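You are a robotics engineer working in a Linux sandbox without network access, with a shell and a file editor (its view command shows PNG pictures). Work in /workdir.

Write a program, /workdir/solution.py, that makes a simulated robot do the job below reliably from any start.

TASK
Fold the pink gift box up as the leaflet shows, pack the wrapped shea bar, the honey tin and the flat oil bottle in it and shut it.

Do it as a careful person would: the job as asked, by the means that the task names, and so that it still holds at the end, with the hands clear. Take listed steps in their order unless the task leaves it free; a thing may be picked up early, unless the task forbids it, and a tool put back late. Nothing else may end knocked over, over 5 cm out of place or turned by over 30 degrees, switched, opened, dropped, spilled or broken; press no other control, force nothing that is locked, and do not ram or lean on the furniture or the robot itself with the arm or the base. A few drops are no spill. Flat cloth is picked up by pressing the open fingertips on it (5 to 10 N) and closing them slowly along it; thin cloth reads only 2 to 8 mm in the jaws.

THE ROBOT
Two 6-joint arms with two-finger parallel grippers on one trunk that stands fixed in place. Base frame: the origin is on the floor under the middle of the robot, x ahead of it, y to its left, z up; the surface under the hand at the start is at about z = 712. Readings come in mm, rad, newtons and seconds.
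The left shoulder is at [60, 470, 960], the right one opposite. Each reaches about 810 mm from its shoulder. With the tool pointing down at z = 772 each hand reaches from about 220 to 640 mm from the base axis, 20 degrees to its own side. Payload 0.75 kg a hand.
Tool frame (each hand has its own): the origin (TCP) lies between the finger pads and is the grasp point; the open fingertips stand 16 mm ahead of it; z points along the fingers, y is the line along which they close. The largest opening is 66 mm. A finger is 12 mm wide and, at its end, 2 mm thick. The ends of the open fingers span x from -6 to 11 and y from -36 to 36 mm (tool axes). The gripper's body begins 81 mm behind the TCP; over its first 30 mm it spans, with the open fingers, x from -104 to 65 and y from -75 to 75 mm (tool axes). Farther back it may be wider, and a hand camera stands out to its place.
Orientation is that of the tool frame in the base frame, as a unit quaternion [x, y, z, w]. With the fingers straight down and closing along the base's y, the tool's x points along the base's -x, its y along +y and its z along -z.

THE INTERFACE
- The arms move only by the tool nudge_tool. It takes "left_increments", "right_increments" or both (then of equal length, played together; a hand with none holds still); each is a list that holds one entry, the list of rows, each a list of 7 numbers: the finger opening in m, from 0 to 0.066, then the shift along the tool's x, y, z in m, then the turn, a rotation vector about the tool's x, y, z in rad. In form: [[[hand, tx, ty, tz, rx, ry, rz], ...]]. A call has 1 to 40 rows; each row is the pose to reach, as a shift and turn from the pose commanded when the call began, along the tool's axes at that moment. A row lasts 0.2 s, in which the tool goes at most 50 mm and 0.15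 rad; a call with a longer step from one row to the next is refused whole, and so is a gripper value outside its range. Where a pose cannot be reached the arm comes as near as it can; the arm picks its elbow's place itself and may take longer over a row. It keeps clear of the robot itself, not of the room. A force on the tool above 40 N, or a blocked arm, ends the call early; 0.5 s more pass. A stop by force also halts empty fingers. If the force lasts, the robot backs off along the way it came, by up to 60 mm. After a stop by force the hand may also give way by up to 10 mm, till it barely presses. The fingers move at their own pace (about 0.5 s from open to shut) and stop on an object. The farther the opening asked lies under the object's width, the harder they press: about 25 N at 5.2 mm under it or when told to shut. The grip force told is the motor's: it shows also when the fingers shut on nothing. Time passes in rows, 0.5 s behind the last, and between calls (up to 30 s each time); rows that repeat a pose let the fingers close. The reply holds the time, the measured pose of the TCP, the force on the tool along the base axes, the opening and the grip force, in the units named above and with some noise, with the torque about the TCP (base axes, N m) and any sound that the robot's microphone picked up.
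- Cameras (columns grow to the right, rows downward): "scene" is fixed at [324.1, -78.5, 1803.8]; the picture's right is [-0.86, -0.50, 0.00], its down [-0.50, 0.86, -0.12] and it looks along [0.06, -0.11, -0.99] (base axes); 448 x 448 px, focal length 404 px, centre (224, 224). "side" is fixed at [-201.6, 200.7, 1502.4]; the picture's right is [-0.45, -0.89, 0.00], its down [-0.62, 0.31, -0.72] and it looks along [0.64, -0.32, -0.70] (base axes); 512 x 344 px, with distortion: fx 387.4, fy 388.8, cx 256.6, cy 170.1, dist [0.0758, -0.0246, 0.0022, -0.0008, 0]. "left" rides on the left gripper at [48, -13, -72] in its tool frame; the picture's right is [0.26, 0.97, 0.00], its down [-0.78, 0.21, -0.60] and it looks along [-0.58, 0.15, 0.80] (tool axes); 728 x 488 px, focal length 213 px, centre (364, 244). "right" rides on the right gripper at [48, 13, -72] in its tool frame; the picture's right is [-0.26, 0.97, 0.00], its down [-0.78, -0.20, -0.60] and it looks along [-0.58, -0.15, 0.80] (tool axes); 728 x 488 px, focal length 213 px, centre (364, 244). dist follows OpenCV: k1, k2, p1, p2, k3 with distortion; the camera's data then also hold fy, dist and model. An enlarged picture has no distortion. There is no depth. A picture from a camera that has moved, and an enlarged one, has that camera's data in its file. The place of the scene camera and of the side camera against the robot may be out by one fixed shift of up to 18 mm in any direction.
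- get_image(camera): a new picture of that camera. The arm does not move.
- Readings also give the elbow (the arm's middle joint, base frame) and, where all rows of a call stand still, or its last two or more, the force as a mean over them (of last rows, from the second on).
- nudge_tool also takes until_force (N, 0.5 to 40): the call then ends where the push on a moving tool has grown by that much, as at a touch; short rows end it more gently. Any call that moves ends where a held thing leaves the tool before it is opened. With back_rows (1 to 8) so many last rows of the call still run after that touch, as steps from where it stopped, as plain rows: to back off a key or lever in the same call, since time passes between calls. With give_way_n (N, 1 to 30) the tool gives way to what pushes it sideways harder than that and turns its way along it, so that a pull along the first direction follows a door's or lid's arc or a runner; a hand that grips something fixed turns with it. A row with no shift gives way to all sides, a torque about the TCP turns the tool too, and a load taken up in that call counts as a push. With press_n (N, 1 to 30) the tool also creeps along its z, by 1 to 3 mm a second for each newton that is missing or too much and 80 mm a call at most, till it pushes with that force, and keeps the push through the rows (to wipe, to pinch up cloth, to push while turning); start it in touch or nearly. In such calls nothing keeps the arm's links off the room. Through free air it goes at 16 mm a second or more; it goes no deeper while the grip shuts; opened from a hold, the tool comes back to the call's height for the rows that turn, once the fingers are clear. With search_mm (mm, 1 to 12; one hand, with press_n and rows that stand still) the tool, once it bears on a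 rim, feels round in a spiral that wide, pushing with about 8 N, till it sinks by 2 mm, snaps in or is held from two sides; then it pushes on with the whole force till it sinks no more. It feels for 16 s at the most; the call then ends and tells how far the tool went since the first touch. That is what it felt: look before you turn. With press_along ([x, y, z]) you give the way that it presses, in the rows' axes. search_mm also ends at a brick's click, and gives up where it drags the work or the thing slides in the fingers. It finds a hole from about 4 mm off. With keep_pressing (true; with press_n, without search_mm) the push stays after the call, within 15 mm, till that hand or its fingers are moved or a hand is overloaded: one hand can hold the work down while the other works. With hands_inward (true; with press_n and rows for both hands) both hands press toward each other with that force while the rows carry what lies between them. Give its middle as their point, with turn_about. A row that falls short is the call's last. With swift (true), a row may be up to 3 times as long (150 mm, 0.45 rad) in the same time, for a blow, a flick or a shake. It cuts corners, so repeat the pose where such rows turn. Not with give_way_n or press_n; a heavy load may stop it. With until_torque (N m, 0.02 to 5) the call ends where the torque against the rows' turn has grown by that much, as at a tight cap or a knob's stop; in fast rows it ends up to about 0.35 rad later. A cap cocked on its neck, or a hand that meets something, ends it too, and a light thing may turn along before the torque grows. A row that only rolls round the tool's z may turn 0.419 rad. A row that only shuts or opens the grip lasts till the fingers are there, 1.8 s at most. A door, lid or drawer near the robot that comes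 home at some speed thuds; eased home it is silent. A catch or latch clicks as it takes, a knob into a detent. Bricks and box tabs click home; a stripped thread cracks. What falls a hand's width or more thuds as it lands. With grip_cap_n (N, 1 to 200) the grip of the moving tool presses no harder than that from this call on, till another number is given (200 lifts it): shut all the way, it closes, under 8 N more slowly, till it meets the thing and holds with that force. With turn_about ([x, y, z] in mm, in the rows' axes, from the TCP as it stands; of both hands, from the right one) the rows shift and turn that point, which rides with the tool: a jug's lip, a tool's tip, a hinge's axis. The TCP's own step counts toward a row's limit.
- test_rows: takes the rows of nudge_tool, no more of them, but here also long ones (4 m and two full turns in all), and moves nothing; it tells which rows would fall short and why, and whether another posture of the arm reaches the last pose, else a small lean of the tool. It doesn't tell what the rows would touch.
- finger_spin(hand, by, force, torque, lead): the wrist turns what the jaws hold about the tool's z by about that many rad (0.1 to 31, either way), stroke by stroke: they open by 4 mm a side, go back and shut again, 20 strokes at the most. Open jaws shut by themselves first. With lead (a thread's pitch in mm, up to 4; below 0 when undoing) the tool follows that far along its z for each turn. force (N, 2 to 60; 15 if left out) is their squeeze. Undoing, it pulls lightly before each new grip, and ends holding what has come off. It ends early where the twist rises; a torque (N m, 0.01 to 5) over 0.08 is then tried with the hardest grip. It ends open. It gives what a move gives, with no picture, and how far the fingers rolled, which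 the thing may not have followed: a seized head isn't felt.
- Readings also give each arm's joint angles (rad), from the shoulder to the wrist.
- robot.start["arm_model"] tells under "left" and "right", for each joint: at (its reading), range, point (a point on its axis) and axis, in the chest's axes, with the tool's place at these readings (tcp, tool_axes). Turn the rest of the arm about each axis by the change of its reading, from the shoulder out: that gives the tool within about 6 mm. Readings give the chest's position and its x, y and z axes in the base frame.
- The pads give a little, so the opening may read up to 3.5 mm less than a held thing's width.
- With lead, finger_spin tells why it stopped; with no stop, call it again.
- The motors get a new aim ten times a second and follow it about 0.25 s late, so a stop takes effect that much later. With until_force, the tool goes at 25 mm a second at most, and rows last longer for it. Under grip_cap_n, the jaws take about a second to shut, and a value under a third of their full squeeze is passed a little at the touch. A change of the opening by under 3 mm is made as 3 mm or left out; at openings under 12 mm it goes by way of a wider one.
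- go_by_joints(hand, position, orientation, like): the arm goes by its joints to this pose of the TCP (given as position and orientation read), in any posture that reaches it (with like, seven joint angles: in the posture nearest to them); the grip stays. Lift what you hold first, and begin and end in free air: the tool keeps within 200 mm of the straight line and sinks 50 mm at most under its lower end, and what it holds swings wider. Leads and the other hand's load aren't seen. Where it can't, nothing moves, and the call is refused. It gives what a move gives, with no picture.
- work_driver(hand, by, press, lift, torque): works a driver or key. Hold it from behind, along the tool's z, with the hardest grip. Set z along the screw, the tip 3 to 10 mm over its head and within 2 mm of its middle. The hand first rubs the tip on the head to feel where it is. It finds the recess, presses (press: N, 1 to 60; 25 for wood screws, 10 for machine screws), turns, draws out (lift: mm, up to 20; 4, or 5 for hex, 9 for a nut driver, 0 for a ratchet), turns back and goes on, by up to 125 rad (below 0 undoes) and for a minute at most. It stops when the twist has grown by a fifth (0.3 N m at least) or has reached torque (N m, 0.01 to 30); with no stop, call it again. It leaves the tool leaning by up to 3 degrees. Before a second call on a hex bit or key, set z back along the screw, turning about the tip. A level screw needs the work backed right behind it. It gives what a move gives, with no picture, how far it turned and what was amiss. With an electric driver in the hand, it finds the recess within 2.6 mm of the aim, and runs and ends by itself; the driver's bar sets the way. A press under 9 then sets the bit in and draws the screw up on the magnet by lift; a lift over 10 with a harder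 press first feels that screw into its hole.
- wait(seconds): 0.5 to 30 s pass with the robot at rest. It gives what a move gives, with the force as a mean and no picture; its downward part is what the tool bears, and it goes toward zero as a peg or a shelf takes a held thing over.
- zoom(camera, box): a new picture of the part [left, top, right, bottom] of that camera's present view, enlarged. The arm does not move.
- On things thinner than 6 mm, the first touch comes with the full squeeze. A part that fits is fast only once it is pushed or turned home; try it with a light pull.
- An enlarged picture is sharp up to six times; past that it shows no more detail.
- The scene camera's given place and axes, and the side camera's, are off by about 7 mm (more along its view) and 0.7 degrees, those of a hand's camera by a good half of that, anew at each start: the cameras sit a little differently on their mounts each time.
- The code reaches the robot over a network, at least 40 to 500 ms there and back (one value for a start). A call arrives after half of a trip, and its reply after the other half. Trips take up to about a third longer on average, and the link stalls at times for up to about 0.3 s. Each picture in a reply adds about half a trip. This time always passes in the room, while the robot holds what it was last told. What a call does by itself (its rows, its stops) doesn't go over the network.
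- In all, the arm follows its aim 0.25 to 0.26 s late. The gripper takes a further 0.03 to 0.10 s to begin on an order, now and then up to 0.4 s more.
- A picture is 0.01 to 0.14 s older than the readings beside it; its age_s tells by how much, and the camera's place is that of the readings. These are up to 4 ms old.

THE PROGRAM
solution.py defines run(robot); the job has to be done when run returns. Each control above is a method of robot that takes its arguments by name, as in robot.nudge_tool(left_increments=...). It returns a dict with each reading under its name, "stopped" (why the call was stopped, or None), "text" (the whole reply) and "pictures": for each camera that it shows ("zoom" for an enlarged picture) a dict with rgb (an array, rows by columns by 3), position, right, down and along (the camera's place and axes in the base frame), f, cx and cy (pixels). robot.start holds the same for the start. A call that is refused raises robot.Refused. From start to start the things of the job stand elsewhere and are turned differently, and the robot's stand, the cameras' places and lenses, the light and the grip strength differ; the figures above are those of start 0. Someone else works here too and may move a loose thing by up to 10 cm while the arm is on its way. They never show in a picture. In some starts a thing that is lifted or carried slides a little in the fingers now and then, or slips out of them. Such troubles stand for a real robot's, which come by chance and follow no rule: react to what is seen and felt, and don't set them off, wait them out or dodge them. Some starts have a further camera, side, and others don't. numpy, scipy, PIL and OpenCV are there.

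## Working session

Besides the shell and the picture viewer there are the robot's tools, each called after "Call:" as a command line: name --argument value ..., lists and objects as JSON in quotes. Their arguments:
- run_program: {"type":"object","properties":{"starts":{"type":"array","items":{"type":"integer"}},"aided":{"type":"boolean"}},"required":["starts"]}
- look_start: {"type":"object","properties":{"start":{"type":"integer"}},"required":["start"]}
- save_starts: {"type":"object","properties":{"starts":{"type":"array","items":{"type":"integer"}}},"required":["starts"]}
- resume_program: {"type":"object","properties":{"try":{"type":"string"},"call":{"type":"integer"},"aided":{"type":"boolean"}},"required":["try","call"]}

Start 0 reads:
clock: 0.0
left_position: [411.4, 65.8, 939.7]
left_orientation: [0.002, 1.0, 0.009, -0.008]
left_force: [0.8, 0.7, -0.4]
left_ft_torque: [0.01, 0.01, 0.01]
left_gripper_width: 66.0
left_gripper_force: 0.0
left_joint angles: [0.855, 0.71, 0.0, 0.892, 0.002, 1.566, 0.85]
left_elbow: [218.1, 288.1, 1148.9]
right_position: [436.9, -241.3, 978.7]
right_orientation: [-0.001, 1.0, -0.006, -0.009]
right_force: [0.5, -0.1, 0.7]
right_ft_torque: [0.02, 0.01, 0.02]
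right_gripper_width: 66.0
right_gripper_force: 0.1
right_joint angles: [0.546, 0.314, 0.0, 1.417, -0.002, 1.431, 0.543]
right_elbow: [188.0, -392.1, 1227.0]
chest position: [-0.0, 0.1, 960.1]
chest axes: [[1.0, 0.0, 0.0], [0.0, 1.0, 0.0], [0.0, 0.0, 1.0]]
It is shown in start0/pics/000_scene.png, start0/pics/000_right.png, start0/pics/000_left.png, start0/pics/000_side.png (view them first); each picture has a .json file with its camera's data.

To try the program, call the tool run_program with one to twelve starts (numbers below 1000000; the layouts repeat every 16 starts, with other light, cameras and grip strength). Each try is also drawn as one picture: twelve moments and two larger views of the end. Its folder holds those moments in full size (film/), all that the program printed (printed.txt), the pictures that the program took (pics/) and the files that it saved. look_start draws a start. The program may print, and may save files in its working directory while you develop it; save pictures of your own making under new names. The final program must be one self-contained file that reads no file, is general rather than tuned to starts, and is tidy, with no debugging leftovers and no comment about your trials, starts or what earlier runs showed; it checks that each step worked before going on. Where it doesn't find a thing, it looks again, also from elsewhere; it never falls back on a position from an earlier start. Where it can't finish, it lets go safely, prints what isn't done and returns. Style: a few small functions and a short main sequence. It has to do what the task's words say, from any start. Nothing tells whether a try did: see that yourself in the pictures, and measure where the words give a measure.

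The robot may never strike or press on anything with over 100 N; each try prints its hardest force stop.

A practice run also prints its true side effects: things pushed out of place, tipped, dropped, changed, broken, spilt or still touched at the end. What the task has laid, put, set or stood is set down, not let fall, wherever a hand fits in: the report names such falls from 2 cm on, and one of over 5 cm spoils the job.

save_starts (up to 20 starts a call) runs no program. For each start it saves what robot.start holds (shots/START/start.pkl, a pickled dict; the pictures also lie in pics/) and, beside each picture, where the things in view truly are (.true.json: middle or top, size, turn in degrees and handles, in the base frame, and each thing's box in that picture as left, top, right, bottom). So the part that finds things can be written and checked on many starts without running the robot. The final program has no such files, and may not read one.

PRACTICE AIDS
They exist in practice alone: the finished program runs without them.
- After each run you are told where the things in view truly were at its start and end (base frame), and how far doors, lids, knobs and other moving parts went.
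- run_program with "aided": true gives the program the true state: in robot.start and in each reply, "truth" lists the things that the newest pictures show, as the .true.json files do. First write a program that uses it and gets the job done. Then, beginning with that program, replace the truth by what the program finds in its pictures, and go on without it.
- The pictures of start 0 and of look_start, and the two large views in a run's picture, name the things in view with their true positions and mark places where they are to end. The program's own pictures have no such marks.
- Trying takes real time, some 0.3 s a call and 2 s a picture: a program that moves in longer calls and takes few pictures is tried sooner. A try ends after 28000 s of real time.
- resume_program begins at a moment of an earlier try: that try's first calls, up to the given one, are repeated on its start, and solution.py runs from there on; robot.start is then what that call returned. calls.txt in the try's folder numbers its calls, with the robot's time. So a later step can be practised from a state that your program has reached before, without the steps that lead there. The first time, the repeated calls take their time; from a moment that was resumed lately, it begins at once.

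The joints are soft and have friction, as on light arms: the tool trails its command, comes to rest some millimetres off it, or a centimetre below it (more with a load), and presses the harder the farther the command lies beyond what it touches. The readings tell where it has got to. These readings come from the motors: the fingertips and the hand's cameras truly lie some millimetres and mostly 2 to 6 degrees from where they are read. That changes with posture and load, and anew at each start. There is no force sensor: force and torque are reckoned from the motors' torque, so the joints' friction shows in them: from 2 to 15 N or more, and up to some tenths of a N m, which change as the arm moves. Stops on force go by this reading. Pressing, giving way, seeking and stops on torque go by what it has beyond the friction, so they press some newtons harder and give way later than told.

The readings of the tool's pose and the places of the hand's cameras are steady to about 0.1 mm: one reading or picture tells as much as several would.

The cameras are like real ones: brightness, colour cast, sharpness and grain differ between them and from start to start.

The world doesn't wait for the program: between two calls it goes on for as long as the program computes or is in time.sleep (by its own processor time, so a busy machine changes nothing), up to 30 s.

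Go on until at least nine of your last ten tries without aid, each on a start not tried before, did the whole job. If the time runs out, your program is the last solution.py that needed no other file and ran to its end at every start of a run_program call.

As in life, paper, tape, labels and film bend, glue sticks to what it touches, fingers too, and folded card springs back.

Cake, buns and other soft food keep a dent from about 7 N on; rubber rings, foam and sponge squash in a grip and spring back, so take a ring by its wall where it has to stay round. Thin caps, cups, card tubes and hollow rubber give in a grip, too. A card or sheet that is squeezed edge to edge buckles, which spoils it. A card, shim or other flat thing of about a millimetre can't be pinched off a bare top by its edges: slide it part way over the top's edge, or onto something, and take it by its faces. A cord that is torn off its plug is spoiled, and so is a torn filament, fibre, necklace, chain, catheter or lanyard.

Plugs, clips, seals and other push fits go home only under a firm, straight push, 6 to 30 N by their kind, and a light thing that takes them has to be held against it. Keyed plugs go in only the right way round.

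```bash
cd /workdir; ls -laR . | head -50; cat start0/pics/*.json; nproc; free -g; python3 -V
```

```text
.:
total 16
drwxr-xr-x  4 agent agent 4096 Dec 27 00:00 .
drwxr-xr-x 22 root  root  4096 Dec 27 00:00 ..
drwxr-xr-x  2 agent agent 4096 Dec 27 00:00 pics
drwxr-xr-x  3 agent agent 4096 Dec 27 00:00 start0

./pics:
total 8
drwxr-xr-x 2 agent agent 4096 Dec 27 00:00 .
drwxr-xr-x 4 agent agent 4096 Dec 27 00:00 ..

./start0:
total 12
drwxr-xr-x 3 agent agent 4096 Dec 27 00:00 .
drwxr-xr-x 4 agent agent 4096 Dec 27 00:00 ..
drwxr-xr-x 2 agent agent 4096 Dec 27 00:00 pics

./start0/pics:
total 1564
drwxr-xr-x 2 agent agent   4096 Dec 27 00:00 .
drwxr-xr-x 3 agent agent   4096 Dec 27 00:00 ..
-rw-r--r-- 1 agent agent    195 Jan  1  1970 000_left.json
-rw-r--r-- 1 agent agent 498489 Jan  1  1970 000_left.png
-rw-r--r-- 1 agent agent    199 Jan  1  1970 000_right.json
-rw-r--r-- 1 agent agent 476172 Jan  1  1970 000_right.png
-rw-r--r-- 1 agent agent    195 Jan  1  1970 000_scene.json
-rw-r--r-- 1 agent agent 308277 Jan  1  1970 000_scene.png
-rw-r--r-- 1 agent agent    274 Jan  1  1970 000_side.json
-rw-r--r-- 1 agent agent 284850 Jan  1  1970 000_side.png
{"position": [364.1, 52.7, 1012.8], "right": [-0.2519, 0.9675, 0.0222], "down": [0.7862, 0.1912, 0.5877], "along": [0.5643, 0.1655, -0.8089], "f": 213.3, "cx": 364.0, "cy": 244.0, "age_s": 0.042}{"position": [389.6, -227.4, 1051.9], "right": [0.2537, 0.9671, -0.0169], "down": [0.7866, -0.1961, 0.5855], "along": [0.5629, -0.1619, -0.8105], "f": 213.3, "cx": 364.0, "cy": 244.0, "age_s": 0.029}{"position": [324.1, -78.5, 1803.8], "right": [-0.8646, -0.5025, 0.0], "down": [-0.4987, 0.858, -0.1234], "along": [0.062, -0.1067, -0.9924], "f": 403.7, "cx": 224.0, "cy": 224.0, "age_s": 0.037}{"position": [-201.6, 200.7, 1502.4], "right":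 [-0.4504, -0.8928, 0.0], "down": [-0.6223, 0.314, -0.7171], "along": [0.6402, -0.323, -0.697], "f": 387.4, "cx": 256.6, "cy": 170.1, "fy": 388.8, "dist": [0.0758, -0.0246, 0.0022, -0.0008, 0], "model": "radial", "age_s": 0.029}2
               total        used        free      shared  buff/cache   available
Mem:               3           0           3           0           0           3
Swap:              0           0           0
Python 3.13.15
```

View /workdir/start0/pics/000_scene.png

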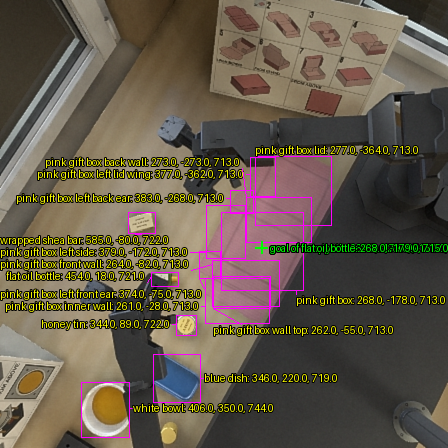

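View /workdir/start0/pics/000_right.png

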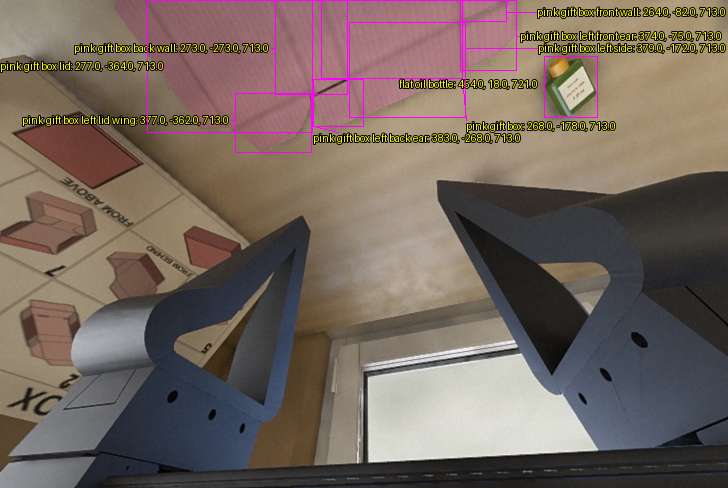

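View /workdir/start0/pics/000_left.png

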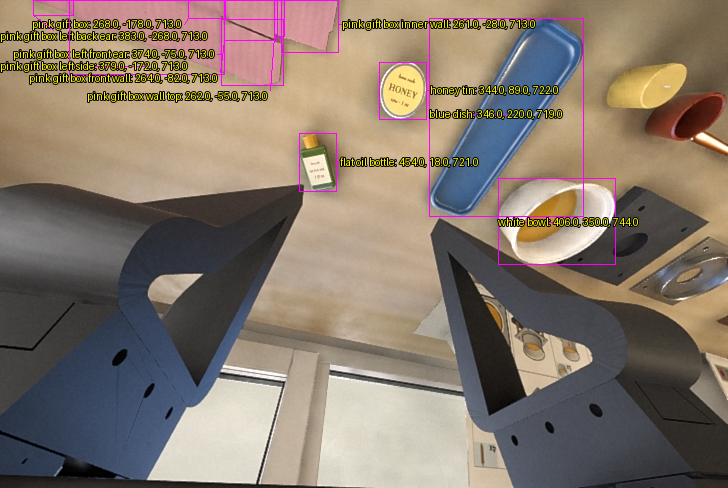

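View /workdir/start0/pics/000_side.png

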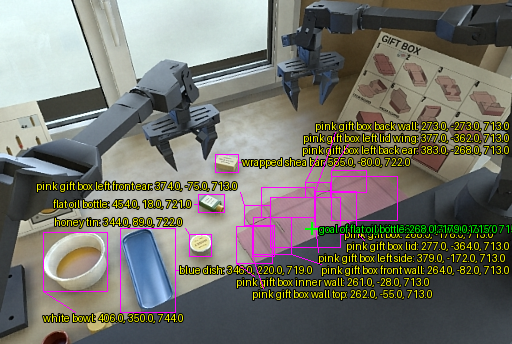

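Call:
save_starts --starts '[0,1,2,3,4,5,6,7,8,9,10,11,12,13,14,15]'

```text
shots/0: start.pkl, pics/000_scene.true.json, pics/000_right.true.json, pics/000_left.true.json, pics/000_side.true.json
shots/1: start.pkl, pics/000_scene.true.json, pics/000_right.true.json, pics/000_left.true.json, pics/000_side.true.json
shots/2: start.pkl, pics/000_scene.true.json, pics/000_right.true.json, pics/000_left.true.json, pics/000_side.true.json
shots/3: start.pkl, pics/000_scene.true.json, pics/000_right.true.json, pics/000_left.true.json, pics/000_side.true.json
shots/4: start.pkl, pics/000_scene.true.json, pics/000_right.true.json, pics/000_left.true.json, pics/000_side.true.json
shots/5: start.pkl, pics/000_scene.true.json, pics/000_right.true.json, pics/000_left.true.json, pics/000_side.true.json
shots/6: start.pkl, pics/000_scene.true.json, pics/000_right.true.json, pics/000_left.true.json, pics/000_side.true.json
shots/7: start.pkl, pics/000_scene.true.json, pics/000_right.true.json, pics/000_left.true.json, pics/000_side.true.json
shots/8: start.pkl, pics/000_scene.true.json, pics/000_right.true.json, pics/000_left.true.json, pics/000_side.true.json
shots/9: start.pkl, pics/000_scene.true.json, pics/000_right.true.json, pics/000_left.true.json, pics/000_side.true.json
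shots/10: start.pkl, pics/000_scene.true.json, pics/000_right.true.json, pics/000_left.true.json, pics/000_side.true.json
shots/11: start.pkl, pics/000_scene.true.json, pics/000_right.true.json, pics/000_left.true.json, pics/000_side.true.json
shots/12: start.pkl, pics/000_scene.true.json, pics/000_right.true.json, pics/000_left.true.json, pics/000_side.true.json
shots/13: start.pkl, pics/000_scene.true.json, pics/000_right.true.json, pics/000_left.true.json, pics/000_side.true.json
shots/14: start.pkl, pics/000_scene.true.json, pics/000_right.true.json, pics/000_left.true.json, pics/000_side.true.json
shots/15: start.pkl, pics/000_scene.true.json, pics/000_right.true.json, pics/000_left.true.json, pics/000_side.true.json
```

```bash
cd /workdir; cat > solution.py <<'E'
from PIL import Image
def run(robot):
    print(robot.start.keys())
    print(robot.start.get('arm_model'))
    r=robot.zoom(camera='scene',box=[205,0,405,125]); print(r['text'])
    r=robot.zoom(camera='scene',box=[205,0,305,65])
    r=robot.zoom(camera='scene',box=[305,0,405,65])
    r=robot.zoom(camera='scene',box=[205,50,305,115])
    r=robot.zoom(camera='scene',box=[290,55,390,120])
    r=robot.zoom(camera='scene',box=[180,130,360,340])
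    r=robot.zoom(camera='side',box=[335,25,512,150])
    r=robot.zoom(camera='side',box=[220,150,420,300])
    print(r.keys())
E
```

```text
(no output)
```

Call:
run_program --starts '[0]' --aided true

```text
start 0: the program ran to its end; ended at 1 s after 8 calls; force stops 0; side effects: none; picture: runs/002_start0/film.png
truly, at the start (base frame, mm): pink gift box middle [268.0, -178.0, 713.0], turned -177.0 degrees; wrapped shea bar middle [585.0, -80.0, 722.0], turned 46.0 degrees; pink gift box inside top [268.0, -179.0, 715.0], turned -177.0 degrees; honey tin middle [344.0, 89.0, 722.0], turned 95.0 degrees; flat oil bottle middle [454.0, 18.0, 721.0], turned 121.0 degrees; pink gift box left front ear middle [374.0, -75.0, 713.0], turned to -0.0 degrees (shut 90.0, open 0.0); pink gift box left back ear middle [383.0, -268.0, 713.0], turned to 0.0 degrees (shut 90.0, open 0.0); blue dish middle [346.0, 220.0, 719.0], turned 0.0 degrees; pink gift box left side middle [379.0, -172.0, 713.0], turned to 0.0 degrees (shut 90.0, open 0.0); pink gift box inner wall middle [261.0, -28.0, 713.0], turned to 0.0 degrees (shut 90.0, open 0.0); pink gift box left lid wing middle [377.0, -362.0, 713.0], turned to 0.0 degrees (shut 90.0, open 0.0); pink gift box wall top middle [262.0, -55.0, 713.0], turned to -0.0 degrees (shut 90.0, open 0.0); pink gift box front wall middle [264.0, -82.0, 713.0], turned to -0.0 degrees (shut 90.0, open 0.0); pink gift box back wall middle [273.0, -273.0, 713.0], turned to -0.0 degrees (shut 90.0, open 0.0); pink gift box lid middle [277.0, -364.0, 713.0], turned to -0.0 degrees (shut 90.0, open 0.0); white bowl middle [406.0, 350.0, 744.0], turned 0.0 degrees
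truly, at the end (base frame, mm): pink gift box middle [268.0, -178.0, 713.0], turned -177.0 degrees; wrapped shea bar middle [585.0, -80.0, 722.0], turned 46.0 degrees; pink gift box inside top [268.0, -179.0, 715.0], turned -177.0 degrees; honey tin middle [344.0, 89.0, 722.0], turned 95.0 degrees; flat oil bottle middle [454.0, 18.0, 721.0], turned 121.0 degrees; pink gift box left front ear middle [374.0, -75.0, 713.0], turned to -0.0 degrees (shut 90.0, open 0.0); pink gift box left back ear middle [383.0, -268.0, 713.0], turned to 0.0 degrees (shut 90.0, open 0.0); blue dish middle [346.0, 220.0, 719.0], turned 0.0 degrees; pink gift box left side middle [379.0, -172.0, 713.0], turned to 0.0 degrees (shut 90.0, open 0.0); pink gift box inner wall middle [261.0, -28.0, 713.0], turned to 0.0 degrees (shut 90.0, open 0.0); pink gift box left lid wing middle [377.0, -362.0, 713.0], turned to 0.0 degrees (shut 90.0, open 0.0); pink gift box wall top middle [262.0, -55.0, 713.0], turned to -0.0 degrees (shut 90.0, open 0.0); pink gift box front wall middle [264.0, -82.0, 713.0], turned to -0.0 degrees (shut 90.0, open 0.0); pink gift box back wall middle [273.0, -273.0, 713.0], turned to -0.0 degrees (shut 90.0, open 0.0); pink gift box lid middle [277.0, -364.0, 713.0], turned to -0.0 degrees (shut 90.0, open 0.0); white bowl middle [406.0, 350.0, 744.0], turned 0.0 degrees
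truly, parts that move: pink gift box left front ear turns from 90 (shut) to 0 (open) degrees: -0 at the start, -0 to -0 on the way, -0 at the end; pink gift box left back ear turns from 90 (shut) to 0 (open) degrees: 0 at the start, 0 to 0 on the way, 0 at the end; pink gift box left side turns from 90 (shut) to 0 (open) degrees: 0 at the start, 0 to 0 on the way, 0 at the end; pink gift box inner wall turns from 90 (shut) to 0 (open) degrees: 0 at the start, 0 to 0 on the way, 0 at the end; pink gift box left lid wing turns from 90 (shut) to 0 (open) degrees: 0 at the start, 0 to 0 on the way, 0 at the end; pink gift box wall top turns from 90 (shut) to 0 (open) degrees: -0 at the start, -0 to -0 on the way, -0 at the end; pink gift box front wall turns from 90 (shut) to 0 (open) degrees: -0 at the start, -0 to -0 on the way, -0 at the end; pink gift box back wall turns from 90 (shut) to 0 (open) degrees: -0 at the start, -0 to -0 on the way, -0 at the end
dict_keys(['stopped', 'text', 'clock', 'left_position', 'left_orientation', 'left_force', 'left_ft_torque', 'left_gripper_width', 'left_gripper_force', 'left_joint angles', 'left_elbow', 'right_position', 'right_orientation', 'right_force', 'right_ft_torque', 'right_gripper_width', 'right_gripper_force', 'right_joint angles', 'right_elbow', 'chest position', 'chest axes', 'truth', 'pictures', 'arm_model'])
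{'left': {'at': [0.85521, 0.70983, 0.0, 0.89239, 0.00087, 1.56469, 0.85032], 'range': [[-3.05433, 3.05433], [-1.81514, 1.22173], [0.0, 0.0], [0.03491, 3.10669], [-3.05433, 3.05433], [-1.8326, 2.19911], [-3.05433, 3.05433]], 'point': [[60.0, 470.0, -48.1], [60.0, 470.0, 0.0], [60.0, 470.0, 0.0], [217.9, 288.4, 188.7], [349.1, 137.5, 182.5], [414.6, 62.1, 179.3], [412.8, 64.0, 74.6]], 'axis': [[0.0, 0.0, -1.0], [0.7547, 0.6561, 0.0], [0.0, 0.0, 0.0], [0.7547, 0.6561, 0.0], [-0.6558, 0.7543, 0.0314], [0.7546, 0.6561, -0.0009], [0.0173, -0.0184, 0.9997]], 'slides': [False, False, False, False, False, False, False], 'tcp': [411.3, 65.8, -20.3], 'tool_axes': [[-0.9999, 0.0039, 0.0166], [0.0042, 0.9998, 0.0184], [-0.0165, 0.0184, -0.9997]]}, 'right': {'at': [0.54594, 0.31468, 0.0, 1.41791, -0.0014, 1.43187, 0.5428], 'range': [[-3.05433, 3.05433], [-1.81514, 1.22173], [0.0, 0.0], [0.03491, 3.10669], [-3.05433, 3.05433], [-1.8326, 2.19911], [-3.05433, 3.05433]], 'point': [[60.0, -470.0, -48.0], [60.0, -470.0, 0.0], [60.0, -470.0, 0.0], [187.8, -392.4, 266.8], [356.5, -289.9, 234.6], [440.8, -238.7, 218.5], [438.8, -240.0, 113.8]], 'axis': [[0.0, 0.0, 1.0], [-0.5192, 0.8547, 0.0], [0.0, 0.0, 0.0], [-0.5192, 0.8547, 0.0], [0.8435, 0.5124, -0.1611], [-0.5193, 0.8546, -0.0013], [-0.0188, -0.013, -0.9997]], 'slides': [False, False, False, False, False, False, False], 'tcp': [437.1, -241.3, 18.8], 'tool_axes': [[-0.9998, -0.0023, 0.018], [-0.0025, 0.9999, -0.0129], [-0.018, -0.013, -0.9998]]}}
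2.24 times; it has an f, cx and cy of its own
dict_keys(['stopped', 'text', '2.33 times; it has an f, cx and cy of its own', 'truth', 'pictures'])
```

```bash
cd /workdir; ls -R runs | head -50; cat shots/0/pics/000_scene.true.json | python3 -m json.tool --compact; python3 -c "
import pickle;d=pickle.load(open('shots/0/start.pkl','rb'));print(d.keys());print(d['text'])"; pip list 2>/dev/null
```

```text
runs:
002_start0

runs/002_start0:
calls.txt
film
film.png
pics
printed.txt
solution.py

runs/002_start0/film:
00_0s.png
01_0s.png
02_0s.png
03_0s.png
04_0s.png
05_0s.png
06_1s.png
07_1s.png
08_1s.png
09_1s.png
10_1s.png
11_1s.png

runs/002_start0/pics:
000_left.json
000_left.png
000_right.json
000_right.png
000_scene.json
000_scene.png
000_side.json
000_side.png
001_zoom.json
001_zoom.png
002_zoom.json
002_zoom.png
003_zoom.json
003_zoom.png
004_zoom.json
004_zoom.png
005_zoom.json
005_zoom.png
006_zoom.json
006_zoom.png
007_zoom.json
007_zoom.png
008_zoom.json
008_zoom.png
{"time_s":0.0,"things":[{"name":"pink gift box","centre":[268.0,-178.0,713.0],"size":[173.0,143.0,3.0],"yaw":-177.0,"tilt":0,"foot_top_z":[712.0,715.0],"box":[221,212,303,290]},{"name":"wrapped shea bar","centre":[585.0,-80.0,722.0],"size":[62.0,40.0,20.0],"yaw":46.0,"tilt":0,"foot_top_z":[712.0,732.0],"box":[128,212,155,233]},{"name":"pink gift box inside","top":[268.0,-179.0,715.0],"size":[146.0,106.0],"yaw":-177.0},{"name":"honey tin","centre":[344.0,89.0,722.0],"size":[51.0,51.0,20.0],"yaw":95.0,"tilt":0,"foot_top_z":[712.0,732.0],"box":[176,315,196,335]},{"name":"flat oil bottle","centre":[454.0,18.0,721.0],"size":[36.0,70.0,18.0],"yaw":121.0,"tilt":0,"foot_top_z":[712.0,730.0],"box":[151,272,178,286]},{"name":"pink gift box left front ear","centre":[374.0,-75.0,713.0],"handles":[[363.0,-53.0,713.0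]],"moves":"turns","axis":[1.0,0.05,0.0],"pivot":[376.0,-104.0,713.0],"now":-0.0,"shut_open":[90.0,0.0],"box":[199,251,220,278]},{"name":"pink gift box left back ear","centre":[383.0,-268.0,713.0],"handles":[[374.0,-288.0,713.0]],"moves":"turns","axis":[-1.0,-0.05,0.0],"pivot":[382.0,-241.0,713.0],"now":0.0,"shut_open":[90.0,0.0],"box":[230,190,253,213]},{"name":"blue dish","centre":[346.0,220.0,719.0],"size":[215.0,75.0,14.0],"yaw":0.0,"tilt":0,"foot_top_z":[712.0,726.0],"box":[153,354,200,402]},{"name":"pink gift box left side","centre":[379.0,-172.0,713.0],"moves":"turns","axis":[0.05,-1.0,0.0],"pivot":[354.0,-174.0,713.0],"now":0.0,"shut_open":[90.0,0.0],"box":[206,205,245,258]},{"name":"pink gift box inner wall","centre":[261.0,-28.0,713.0],"handles":[[260.0,-12.0,713.0]],"moves":"turns","axis":[1.0,0.05,0.0],"pivot":[262.0,-51.0,713.0],"now":0.0,"shut_open":[90.0,0.0],"box":[205,278,269,323]},{"name":"pink gift box left lid wing","centre":[377.0,-362.0,713.0],"handles":[[391.0,-372.0,713.0]],"moves":"turns","axis":[0.05,-1.0,0.0],"pivot":[359.0,-360.0,713.0],"now":0.0,"shut_open":[90.0,0.0],"box":[250,157,275,196]},{"name":"pink gift box wall top","centre":[262.0,-55.0,713.0],"moves":"turns","axis":[1.0,0.05,0.0],"pivot":[262.0,-58.0,713.0],"now":-0.0,"shut_open":[90.0,0.0],"box":[213,276,270,308]},{"name":"pink gift box front wall","centre":[264.0,-82.0,713.0],"moves":"turns","axis":[1.0,0.05,0.0],"pivot":[265.0,-106.0,713.0],"now":-0.0,"shut_open":[90.0,0.0],"box":[212,260,279,306]},{"name":"pink gift box back wall","centre":[273.0,-273.0,713.0],"moves":"turns","axis":[-1.0,-0.05,0.0],"pivot":[271.0,-249.0,713.0],"now":-0.0,"shut_open":[90.0,0.0],"box":[246,197,311,242]},{"name":"pink gift box lid","centre":[277.0,-364.0,713.0],"moves":"turns","axis":[-1.0,-0.05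,0.0],"pivot":[274.0,-297.0,713.0],"now":-0.0,"shut_open":[90.0,0.0],"box":[255,156,331,225]},{"name":"white bowl","centre":[406.0,350.0,744.0],"size":[122.0,122.0,64.0],"yaw":0.0,"tilt":0,"foot_top_z":[712.0,776.0],"box":[81,382,129,437]}]}
dict_keys(['stopped', 'text', 'clock', 'left_position', 'left_orientation', 'left_force', 'left_ft_torque', 'left_gripper_width', 'left_gripper_force', 'left_joint angles', 'left_elbow', 'right_position', 'right_orientation', 'right_force', 'right_ft_torque', 'right_gripper_width', 'right_gripper_force', 'right_joint angles', 'right_elbow', 'chest position', 'chest axes', 'pictures', 'arm_model'])
clock: 0.0
left_position: [411.4, 65.8, 939.7]
left_orientation: [0.002, 1.0, 0.009, -0.008]
left_force: [0.8, 0.7, -0.4]
left_ft_torque: [0.01, 0.01, 0.01]
left_gripper_width: 66.0
left_gripper_force: 0.0
left_joint angles: [0.855, 0.71, 0.0, 0.892, 0.002, 1.566, 0.85]
left_elbow: [218.1, 288.1, 1148.9]
right_position: [436.9, -241.3, 978.7]
right_orientation: [-0.001, 1.0, -0.006, -0.009]
right_force: [0.5, -0.1, 0.7]
right_ft_torque: [0.02, 0.01, 0.02]
right_gripper_width: 66.0
right_gripper_force: 0.1
right_joint angles: [0.546, 0.314, 0.0, 1.417, -0.002, 1.431, 0.543]
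right_elbow: [188.0, -392.1, 1227.0]
chest position: [-0.0, 0.1, 960.1]
chest axes: [[1.0, 0.0, 0.0], [0.0, 1.0, 0.0], [0.0, 0.0, 1.0]]
```

View /workdir/runs/002_start0/pics/001_zoom.png

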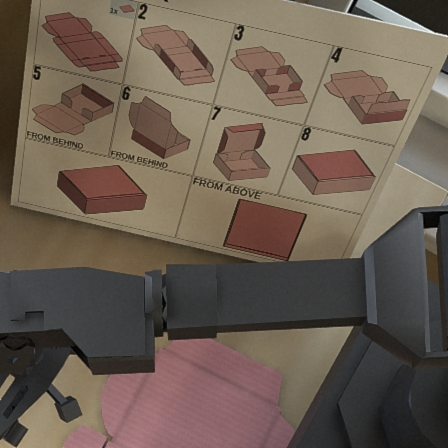

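View /workdir/runs/002_start0/pics/006_zoom.png

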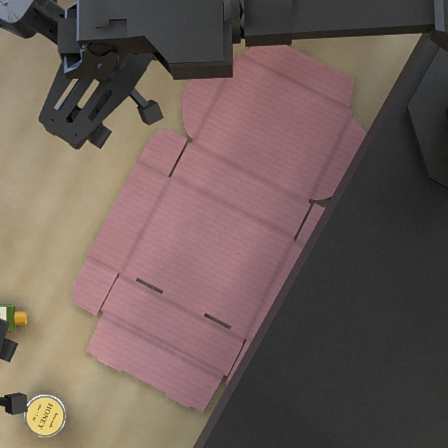

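View /workdir/runs/002_start0/pics/007_zoom.png

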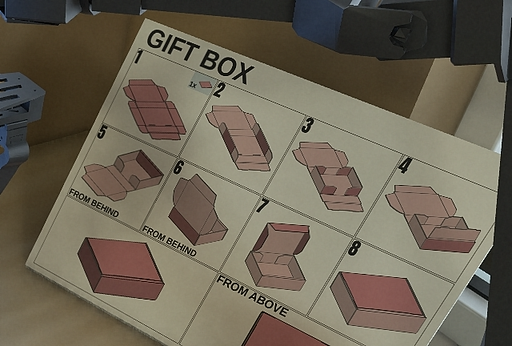

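View /workdir/runs/002_start0/film.png

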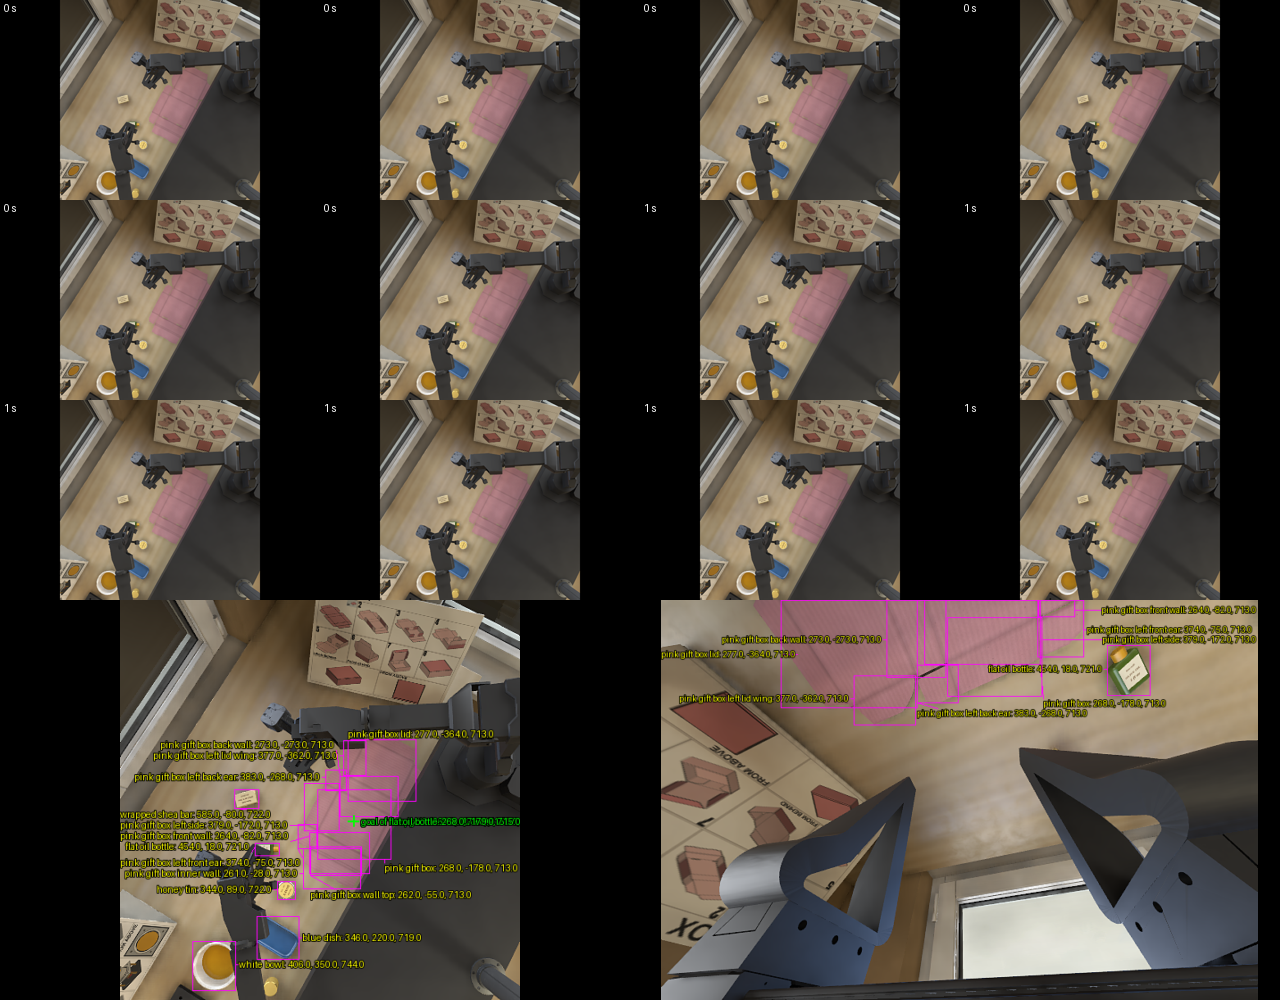

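```bash
cd /workdir; python3 - <<'E'
from PIL import Image
import pickle,json
ims=[Image.open(f'runs/002_start0/pics/00{i}_zoom.png') for i in (2,3,4,5)]
print([i.size for i in ims])
W=Image.new('RGB',(896*2,896*2))
for k,im in enumerate(ims): W.paste(im.resize((896,896),Image.LANCZOS),((k%2)*896,(k//2)*896))
W.save('/tmp/leaf.png')
W=Image.new('RGB',(448*4,448*4))
for s in range(16):
    d=pickle.load(open(f'shots/{s}/start.pkl','rb'))
    W.paste(Image.fromarray(d['pictures']['scene']['rgb']),((s%4)*448,(s//4)*448))
    th={}
    import glob
    for f in glob.glob(f'shots/{s}/pics/*.true.json'):
        for t in json.load(open(f))['things']: th[t['name']]=t
    print(s,list(d['pictures']),d['left_position'],d['right_position'],d['chest position'],d['pictures']['scene']['position'])
    for n,t in th.items():
        if 'pink gift box ' not in n: print('    ',n,t['centre'],t['size'],t['yaw'])
    print('    ',[n[14:] for n in th if 'pink gift box ' in n])
W.save('/tmp/all.png')
E
```

```text
[(448, 448), (448, 448), (448, 448), (448, 448)]
0 ['scene', 'right', 'left', 'side'] [411.4, 65.8, 939.7] [436.9, -241.3, 978.7] [-0.0, 0.1, 960.1] [ 324.1  -78.5 1803.8]
     pink gift box [268.0, -178.0, 713.0] [173.0, 143.0, 3.0] -177.0
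     wrapped shea bar [585.0, -80.0, 722.0] [62.0, 40.0, 20.0] 46.0
     honey tin [344.0, 89.0, 722.0] [51.0, 51.0, 20.0] 95.0
     flat oil bottle [454.0, 18.0, 721.0] [36.0, 70.0, 18.0] 121.0
     blue dish [346.0, 220.0, 719.0] [215.0, 75.0, 14.0] 0.0
     white bowl [406.0, 350.0, 744.0] [122.0, 122.0, 64.0] 0.0
     ['inside', 'left front ear', 'left back ear', 'left side', 'inner wall', 'left lid wing', 'wall top', 'front wall', 'back wall', 'lid']
1 ['scene', 'right', 'left', 'side'] [343.8, 78.2, 998.1] [420.1, -326.3, 961.4] [0.1, 0.3, 959.8] [ 536.2   25.4 1789.1]
     pink gift box [341.0, -232.0, 713.0] [173.0, 143.0, 3.0] -114.0
     wrapped shea bar [492.0, -30.0, 722.0] [62.0, 40.0, 20.0] 173.0
     honey tin [327.0, 35.0, 722.0] [51.0, 51.0, 20.0] -100.0
     flat oil bottle [465.0, 92.0, 721.0] [36.0, 70.0, 18.0] 133.0
     blue dish [346.0, 220.0, 719.0] [215.0, 75.0, 14.0] 0.0
     leaflet [486.0, -603.0, 845.0] [420.0, 193.0, 265.0] -177.0
     ['inside', 'back wall', 'right back ear', 'lid', 'right lid wing', 'right side', 'left back ear', 'lid flap', 'left lid wing', 'left side']
2 ['scene', 'right', 'left', 'side'] [361.3, 262.7, 1007.8] [284.8, -36.7, 917.9] [-0.1, -0.1, 960.0] [ 652.2  236.8 1738.3]
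     pink gift box [463.0, -35.0, 713.0] [173.0, 143.0, 3.0] -170.0
     wrapped shea bar [518.0, 186.0, 722.0] [62.0, 40.0, 20.0] 138.0
     honey tin [280.0, 159.0, 722.0] [51.0, 51.0, 20.0] 118.0
     flat oil bottle [364.0, 183.0, 721.0] [36.0, 70.0, 18.0] -158.0
     blue dish [396.0, 370.0, 719.0] [215.0, 75.0, 14.0] 0.0
     ['inside', 'right side', 'right front ear', 'right back ear', 'front wall', 'wall top', 'back wall', 'inner wall', 'right lid wing', 'lid', 'left side']
3 ['scene', 'right', 'left', 'side'] [399.3, 247.8, 938.6] [335.8, -107.3, 1014.0] [-0.1, -0.0, 959.8] [ 527.8  -45.7 1804.4]
     pink gift box [354.0, -92.0, 713.0] [173.0, 143.0, 3.0] 180.0
     wrapped shea bar [573.0, 36.0, 722.0] [62.0, 40.0, 20.0] 21.0
     honey tin [335.0, 146.0, 722.0] [51.0, 51.0, 20.0] -177.0
     flat oil bottle [488.0, 104.0, 721.0] [36.0, 70.0, 18.0] 157.0
     blue dish [346.0, 270.0, 719.0] [215.0, 75.0, 14.0] 0.0
     white bowl [406.0, 400.0, 744.0] [122.0, 122.0, 64.0] 0.0
     beeswax candle [246.0, 385.0, 732.0] [38.0, 37.0, 40.0] 0.0
     ['inside', 'inner wall', 'back wall', 'wall top', 'right side', 'front wall', 'right back ear', 'left side', 'right front ear']
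4 ['scene', 'right', 'left', 'side'] [324.3, 140.7, 1015.5] [388.5, -149.1, 935.9] [-0.2, 0.2, 960.0] [ 663.7   39.3 1767.7]
     pink gift box [397.0, -73.0, 713.0] [173.0, 143.0, 3.0] -144.0
     wrapped shea bar [581.0, 112.0, 722.0] [62.0, 40.0, 20.0] -85.0
     honey tin [249.0, 153.0, 722.0] [51.0, 51.0, 20.0] -113.0
     flat oil bottle [379.0, 171.0, 721.0] [36.0, 70.0, 18.0] 109.0
     ['inside', 'back wall', 'right back ear', 'right side', 'lid', 'right lid wing', 'front wall', 'right front ear', 'left back ear', 'left side', 'wall top', 'left lid wing']
5 ['scene', 'right', 'left', 'side'] [444.7, 223.1, 946.0] [381.4, -166.7, 965.6] [-0.0, -0.2, 960.0] [ 573.7   98.4 2142.5]
     pink gift box [469.0, -172.0, 713.0] [173.0, 143.0, 3.0] -174.0
     wrapped shea bar [427.0, 109.0, 722.0] [62.0, 40.0, 20.0] 54.0
     honey tin [339.0, 54.0, 722.0] [51.0, 51.0, 20.0] -173.0
     flat oil bottle [513.0, 140.0, 721.0] [36.0, 70.0, 18.0] 146.0
     blue dish [346.0, 270.0, 719.0] [215.0, 75.0, 14.0] 0.0
     white bowl [406.0, 400.0, 744.0] [122.0, 122.0, 64.0] 0.0
     ['inside', 'right side', 'right front ear', 'right back ear', 'front wall', 'wall top', 'back wall', 'inner wall', 'left side', 'right lid wing']
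6 ['scene', 'right', 'left', 'side'] [389.4, 273.6, 1040.9] [330.9, -120.5, 982.8] [-0.0, -0.0, 959.9] [ 442.3  263.5 1748.1]
     pink gift box [352.0, -36.0, 713.0] [173.0, 143.0, 3.0] 141.0
     wrapped shea bar [418.0, 197.0, 722.0] [62.0, 40.0, 20.0] -70.0
     honey tin [323.0, 207.0, 722.0] [51.0, 51.0, 20.0] 21.0
     flat oil bottle [604.0, 98.0, 721.0] [36.0, 70.0, 18.0] 26.0
     blue dish [396.0, 320.0, 719.0] [215.0, 75.0, 14.0] 0.0
     ['inside', 'back wall', 'left back ear', 'left side', 'lid', 'left lid wing', 'right back ear', 'right side', 'right lid wing', 'front wall', 'left front ear']
7 ['scene', 'right', 'left', 'side'] [387.4, 155.6, 972.3] [367.3, -199.6, 1000.6] [-0.1, 0.0, 960.1] [  88.8  -34.9 1779. ]
     pink gift box [376.0, -154.0, 713.0] [173.0, 143.0, 3.0] 150.0
     wrapped shea bar [459.0, 73.0, 722.0] [62.0, 40.0, 20.0] -83.0
     honey tin [310.0, 98.0, 722.0] [51.0, 51.0, 20.0] -124.0
     flat oil bottle [548.0, 136.0, 721.0] [36.0, 70.0, 18.0] 79.0
     blue dish [346.0, 220.0, 719.0] [215.0, 75.0, 14.0] 0.0
     white bowl [406.0, 350.0, 744.0] [122.0, 122.0, 64.0] 0.0
     ['inside', 'back wall', 'left side', 'left back ear', 'right front ear', 'right side', 'right back ear', 'inner wall', 'front wall', 'lid']
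8 ['scene', 'right', 'left', 'side'] [334.9, 114.3, 1017.8] [370.3, -193.2, 1016.0] [-0.1, 0.0, 959.9] [ 491.7  154.9 1706.4]
     pink gift box [322.0, -179.0, 713.0] [173.0, 143.0, 3.0] -87.0
     wrapped shea bar [472.0, 17.0, 722.0] [62.0, 40.0, 20.0] 130.0
     honey tin [606.0, 204.0, 722.0] [51.0, 51.0, 20.0] 92.0
     flat oil bottle [327.0, 31.0, 721.0] [36.0, 70.0, 18.0] 132.0
     blue dish [346.0, 270.0, 719.0] [215.0, 75.0, 14.0] 0.0
     ['inside', 'back wall', 'right side', 'right back ear', 'left side', 'left back ear', 'lid', 'front wall', 'right lid wing', 'wall top', 'right front ear']
9 ['scene', 'right', 'left', 'side'] [374.5, 185.4, 1003.5] [327.4, -129.8, 994.5] [-0.1, 0.0, 960.0] [  31.4   99.3 2107.9]
     pink gift box [328.0, -71.0, 713.0] [173.0, 143.0, 3.0] 154.0
     wrapped shea bar [330.0, 143.0, 722.0] [62.0, 40.0, 20.0] -8.0
     honey tin [547.0, -70.0, 722.0] [51.0, 51.0, 20.0] -81.0
     flat oil bottle [590.0, 99.0, 721.0] [36.0, 70.0, 18.0] -30.0
     blue dish [346.0, 220.0, 719.0] [215.0, 75.0, 14.0] 0.0
     white bowl [406.0, 350.0, 744.0] [122.0, 122.0, 64.0] 0.0
     ['inside', 'back wall', 'left back ear', 'left side', 'lid', 'inner wall', 'right back ear', 'right side', 'front wall', 'left lid wing']
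10 ['scene', 'right', 'left', 'side'] [377.9, 177.0, 955.4] [323.6, -142.0, 1042.6] [0.1, -0.0, 960.0] [ 292.8   17.  1801.5]
     pink gift box [428.0, -141.0, 713.0] [173.0, 143.0, 3.0] -144.0
     wrapped shea bar [380.0, 120.0, 722.0] [62.0, 40.0, 20.0] -75.0
     honey tin [233.0, 59.0, 722.0] [51.0, 51.0, 20.0] 44.0
     flat oil bottle [577.0, 61.0, 721.0] [36.0, 70.0, 18.0] 98.0
     blue dish [346.0, 220.0, 719.0] [215.0, 75.0, 14.0] 0.0
     white bowl [406.0, 350.0, 744.0] [122.0, 122.0, 64.0] 0.0
     beeswax candle [246.0, 335.0, 732.0] [38.0, 37.0, 40.0] 0.0
     red candle cup [246.0, 415.0, 727.0] [48.0, 48.0, 30.0] 0.0
     ['inside', 'left front ear', 'inner wall', 'wall top', 'right front ear', 'right side', 'front wall', 'right back ear']
11 ['scene', 'right', 'left', 'side'] [337.7, 105.0, 1013.0] [376.0, -179.6, 986.0] [-0.1, -0.2, 959.8] [ 234.6  -37.4 1825.2]
     pink gift box [337.0, -211.0, 713.0] [173.0, 143.0, 3.0] -33.0
     wrapped shea bar [250.0, 22.0, 722.0] [62.0, 40.0, 20.0] 174.0
     honey tin [364.0, 112.0, 722.0] [51.0, 51.0, 20.0] 56.0
     flat oil bottle [506.0, 66.0, 721.0] [36.0, 70.0, 18.0] 43.0
     blue dish [346.0, 220.0, 719.0] [215.0, 75.0, 14.0] 0.0
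     ['inside', 'back wall', 'right back ear', 'right side', 'left back ear', 'left side', 'lid', 'front wall', 'right lid wing', 'left lid wing', 'wall top']
12 ['scene', 'right', 'left', 'side'] [371.6, 191.6, 1021.7] [338.7, -95.5, 1004.2] [0.0, 0.0, 960.0] [ 188.9   52.9 1807.9]
     pink gift box [285.0, -49.0, 713.0] [173.0, 143.0, 3.0] 142.0
     wrapped shea bar [629.0, 103.0, 722.0] [62.0, 40.0, 20.0] 57.0
     honey tin [326.0, 203.0, 722.0] [51.0, 51.0, 20.0] -168.0
     flat oil bottle [518.0, 197.0, 721.0] [36.0, 70.0, 18.0] -112.0
     blue dish [346.0, 320.0, 719.0] [215.0, 75.0, 14.0] 0.0
     ['inside', 'left side', 'left back ear', 'left front ear', 'back wall', 'front wall', 'wall top', 'inner wall', 'right front ear', 'left lid wing', 'right side']
13 ['scene', 'right', 'left', 'side'] [381.8, 167.3, 958.4] [318.6, -152.2, 1024.4] [-0.1, 0.0, 959.9] [ 683.7   94.1 1719.8]
     pink gift box [337.0, -132.0, 713.0] [173.0, 143.0, 3.0] -147.0
     wrapped shea bar [593.0, 91.0, 722.0] [62.0, 40.0, 20.0] -87.0
     honey tin [468.0, 29.0, 722.0] [51.0, 51.0, 20.0] 45.0
     flat oil bottle [499.0, 124.0, 721.0] [36.0, 70.0, 18.0] 51.0
     blue dish [396.0, 270.0, 719.0] [215.0, 75.0, 14.0] 0.0
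     beeswax candle [296.0, 385.0, 732.0] [38.0, 37.0, 40.0] 0.0
     white bowl [456.0, 400.0, 744.0] [122.0, 122.0, 64.0] 0.0
     ['inside', 'left front ear', 'right side', 'back wall', 'inner wall', 'front wall', 'right back ear', 'wall top', 'right front ear']
14 ['scene', 'right', 'left', 'side'] [347.6, 233.0, 1032.1] [281.3, -58.3, 915.3] [0.1, -0.0, 960.0] [ 523.3   31.7 1814.2]
     pink gift box [375.0, -56.0, 713.0] [173.0, 143.0, 3.0] 153.0
     wrapped shea bar [595.0, 45.0, 722.0] [62.0, 40.0, 20.0] 18.0
     honey tin [291.0, 159.0, 722.0] [51.0, 51.0, 20.0] -103.0
     flat oil bottle [553.0, 188.0, 721.0] [36.0, 70.0, 18.0] 66.0
     ['inside', 'right side', 'right back ear', 'back wall', 'right lid wing', 'right front ear', 'front wall', 'lid', 'wall top', 'left side', 'left back ear', 'inner wall']
15 ['scene', 'right', 'left', 'side'] [371.5, 191.1, 996.0] [340.8, -85.7, 915.3] [0.0, 0.1, 959.9] [ 627.6  -33.7 1803.7]
     pink gift box [432.0, -93.0, 713.0] [173.0, 143.0, 3.0] 178.0
     wrapped shea bar [586.0, 116.0, 722.0] [62.0, 40.0, 20.0] -154.0
     honey tin [274.0, 125.0, 722.0] [51.0, 51.0, 20.0] -2.0
     flat oil bottle [470.0, 131.0, 721.0] [36.0, 70.0, 18.0] 162.0
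     blue dish [396.0, 270.0, 719.0] [215.0, 75.0, 14.0] 0.0
     ['inside', 'right side', 'right front ear', 'right back ear', 'front wall', 'back wall', 'wall top', 'inner wall', 'right lid wing', 'left side', 'lid']
```

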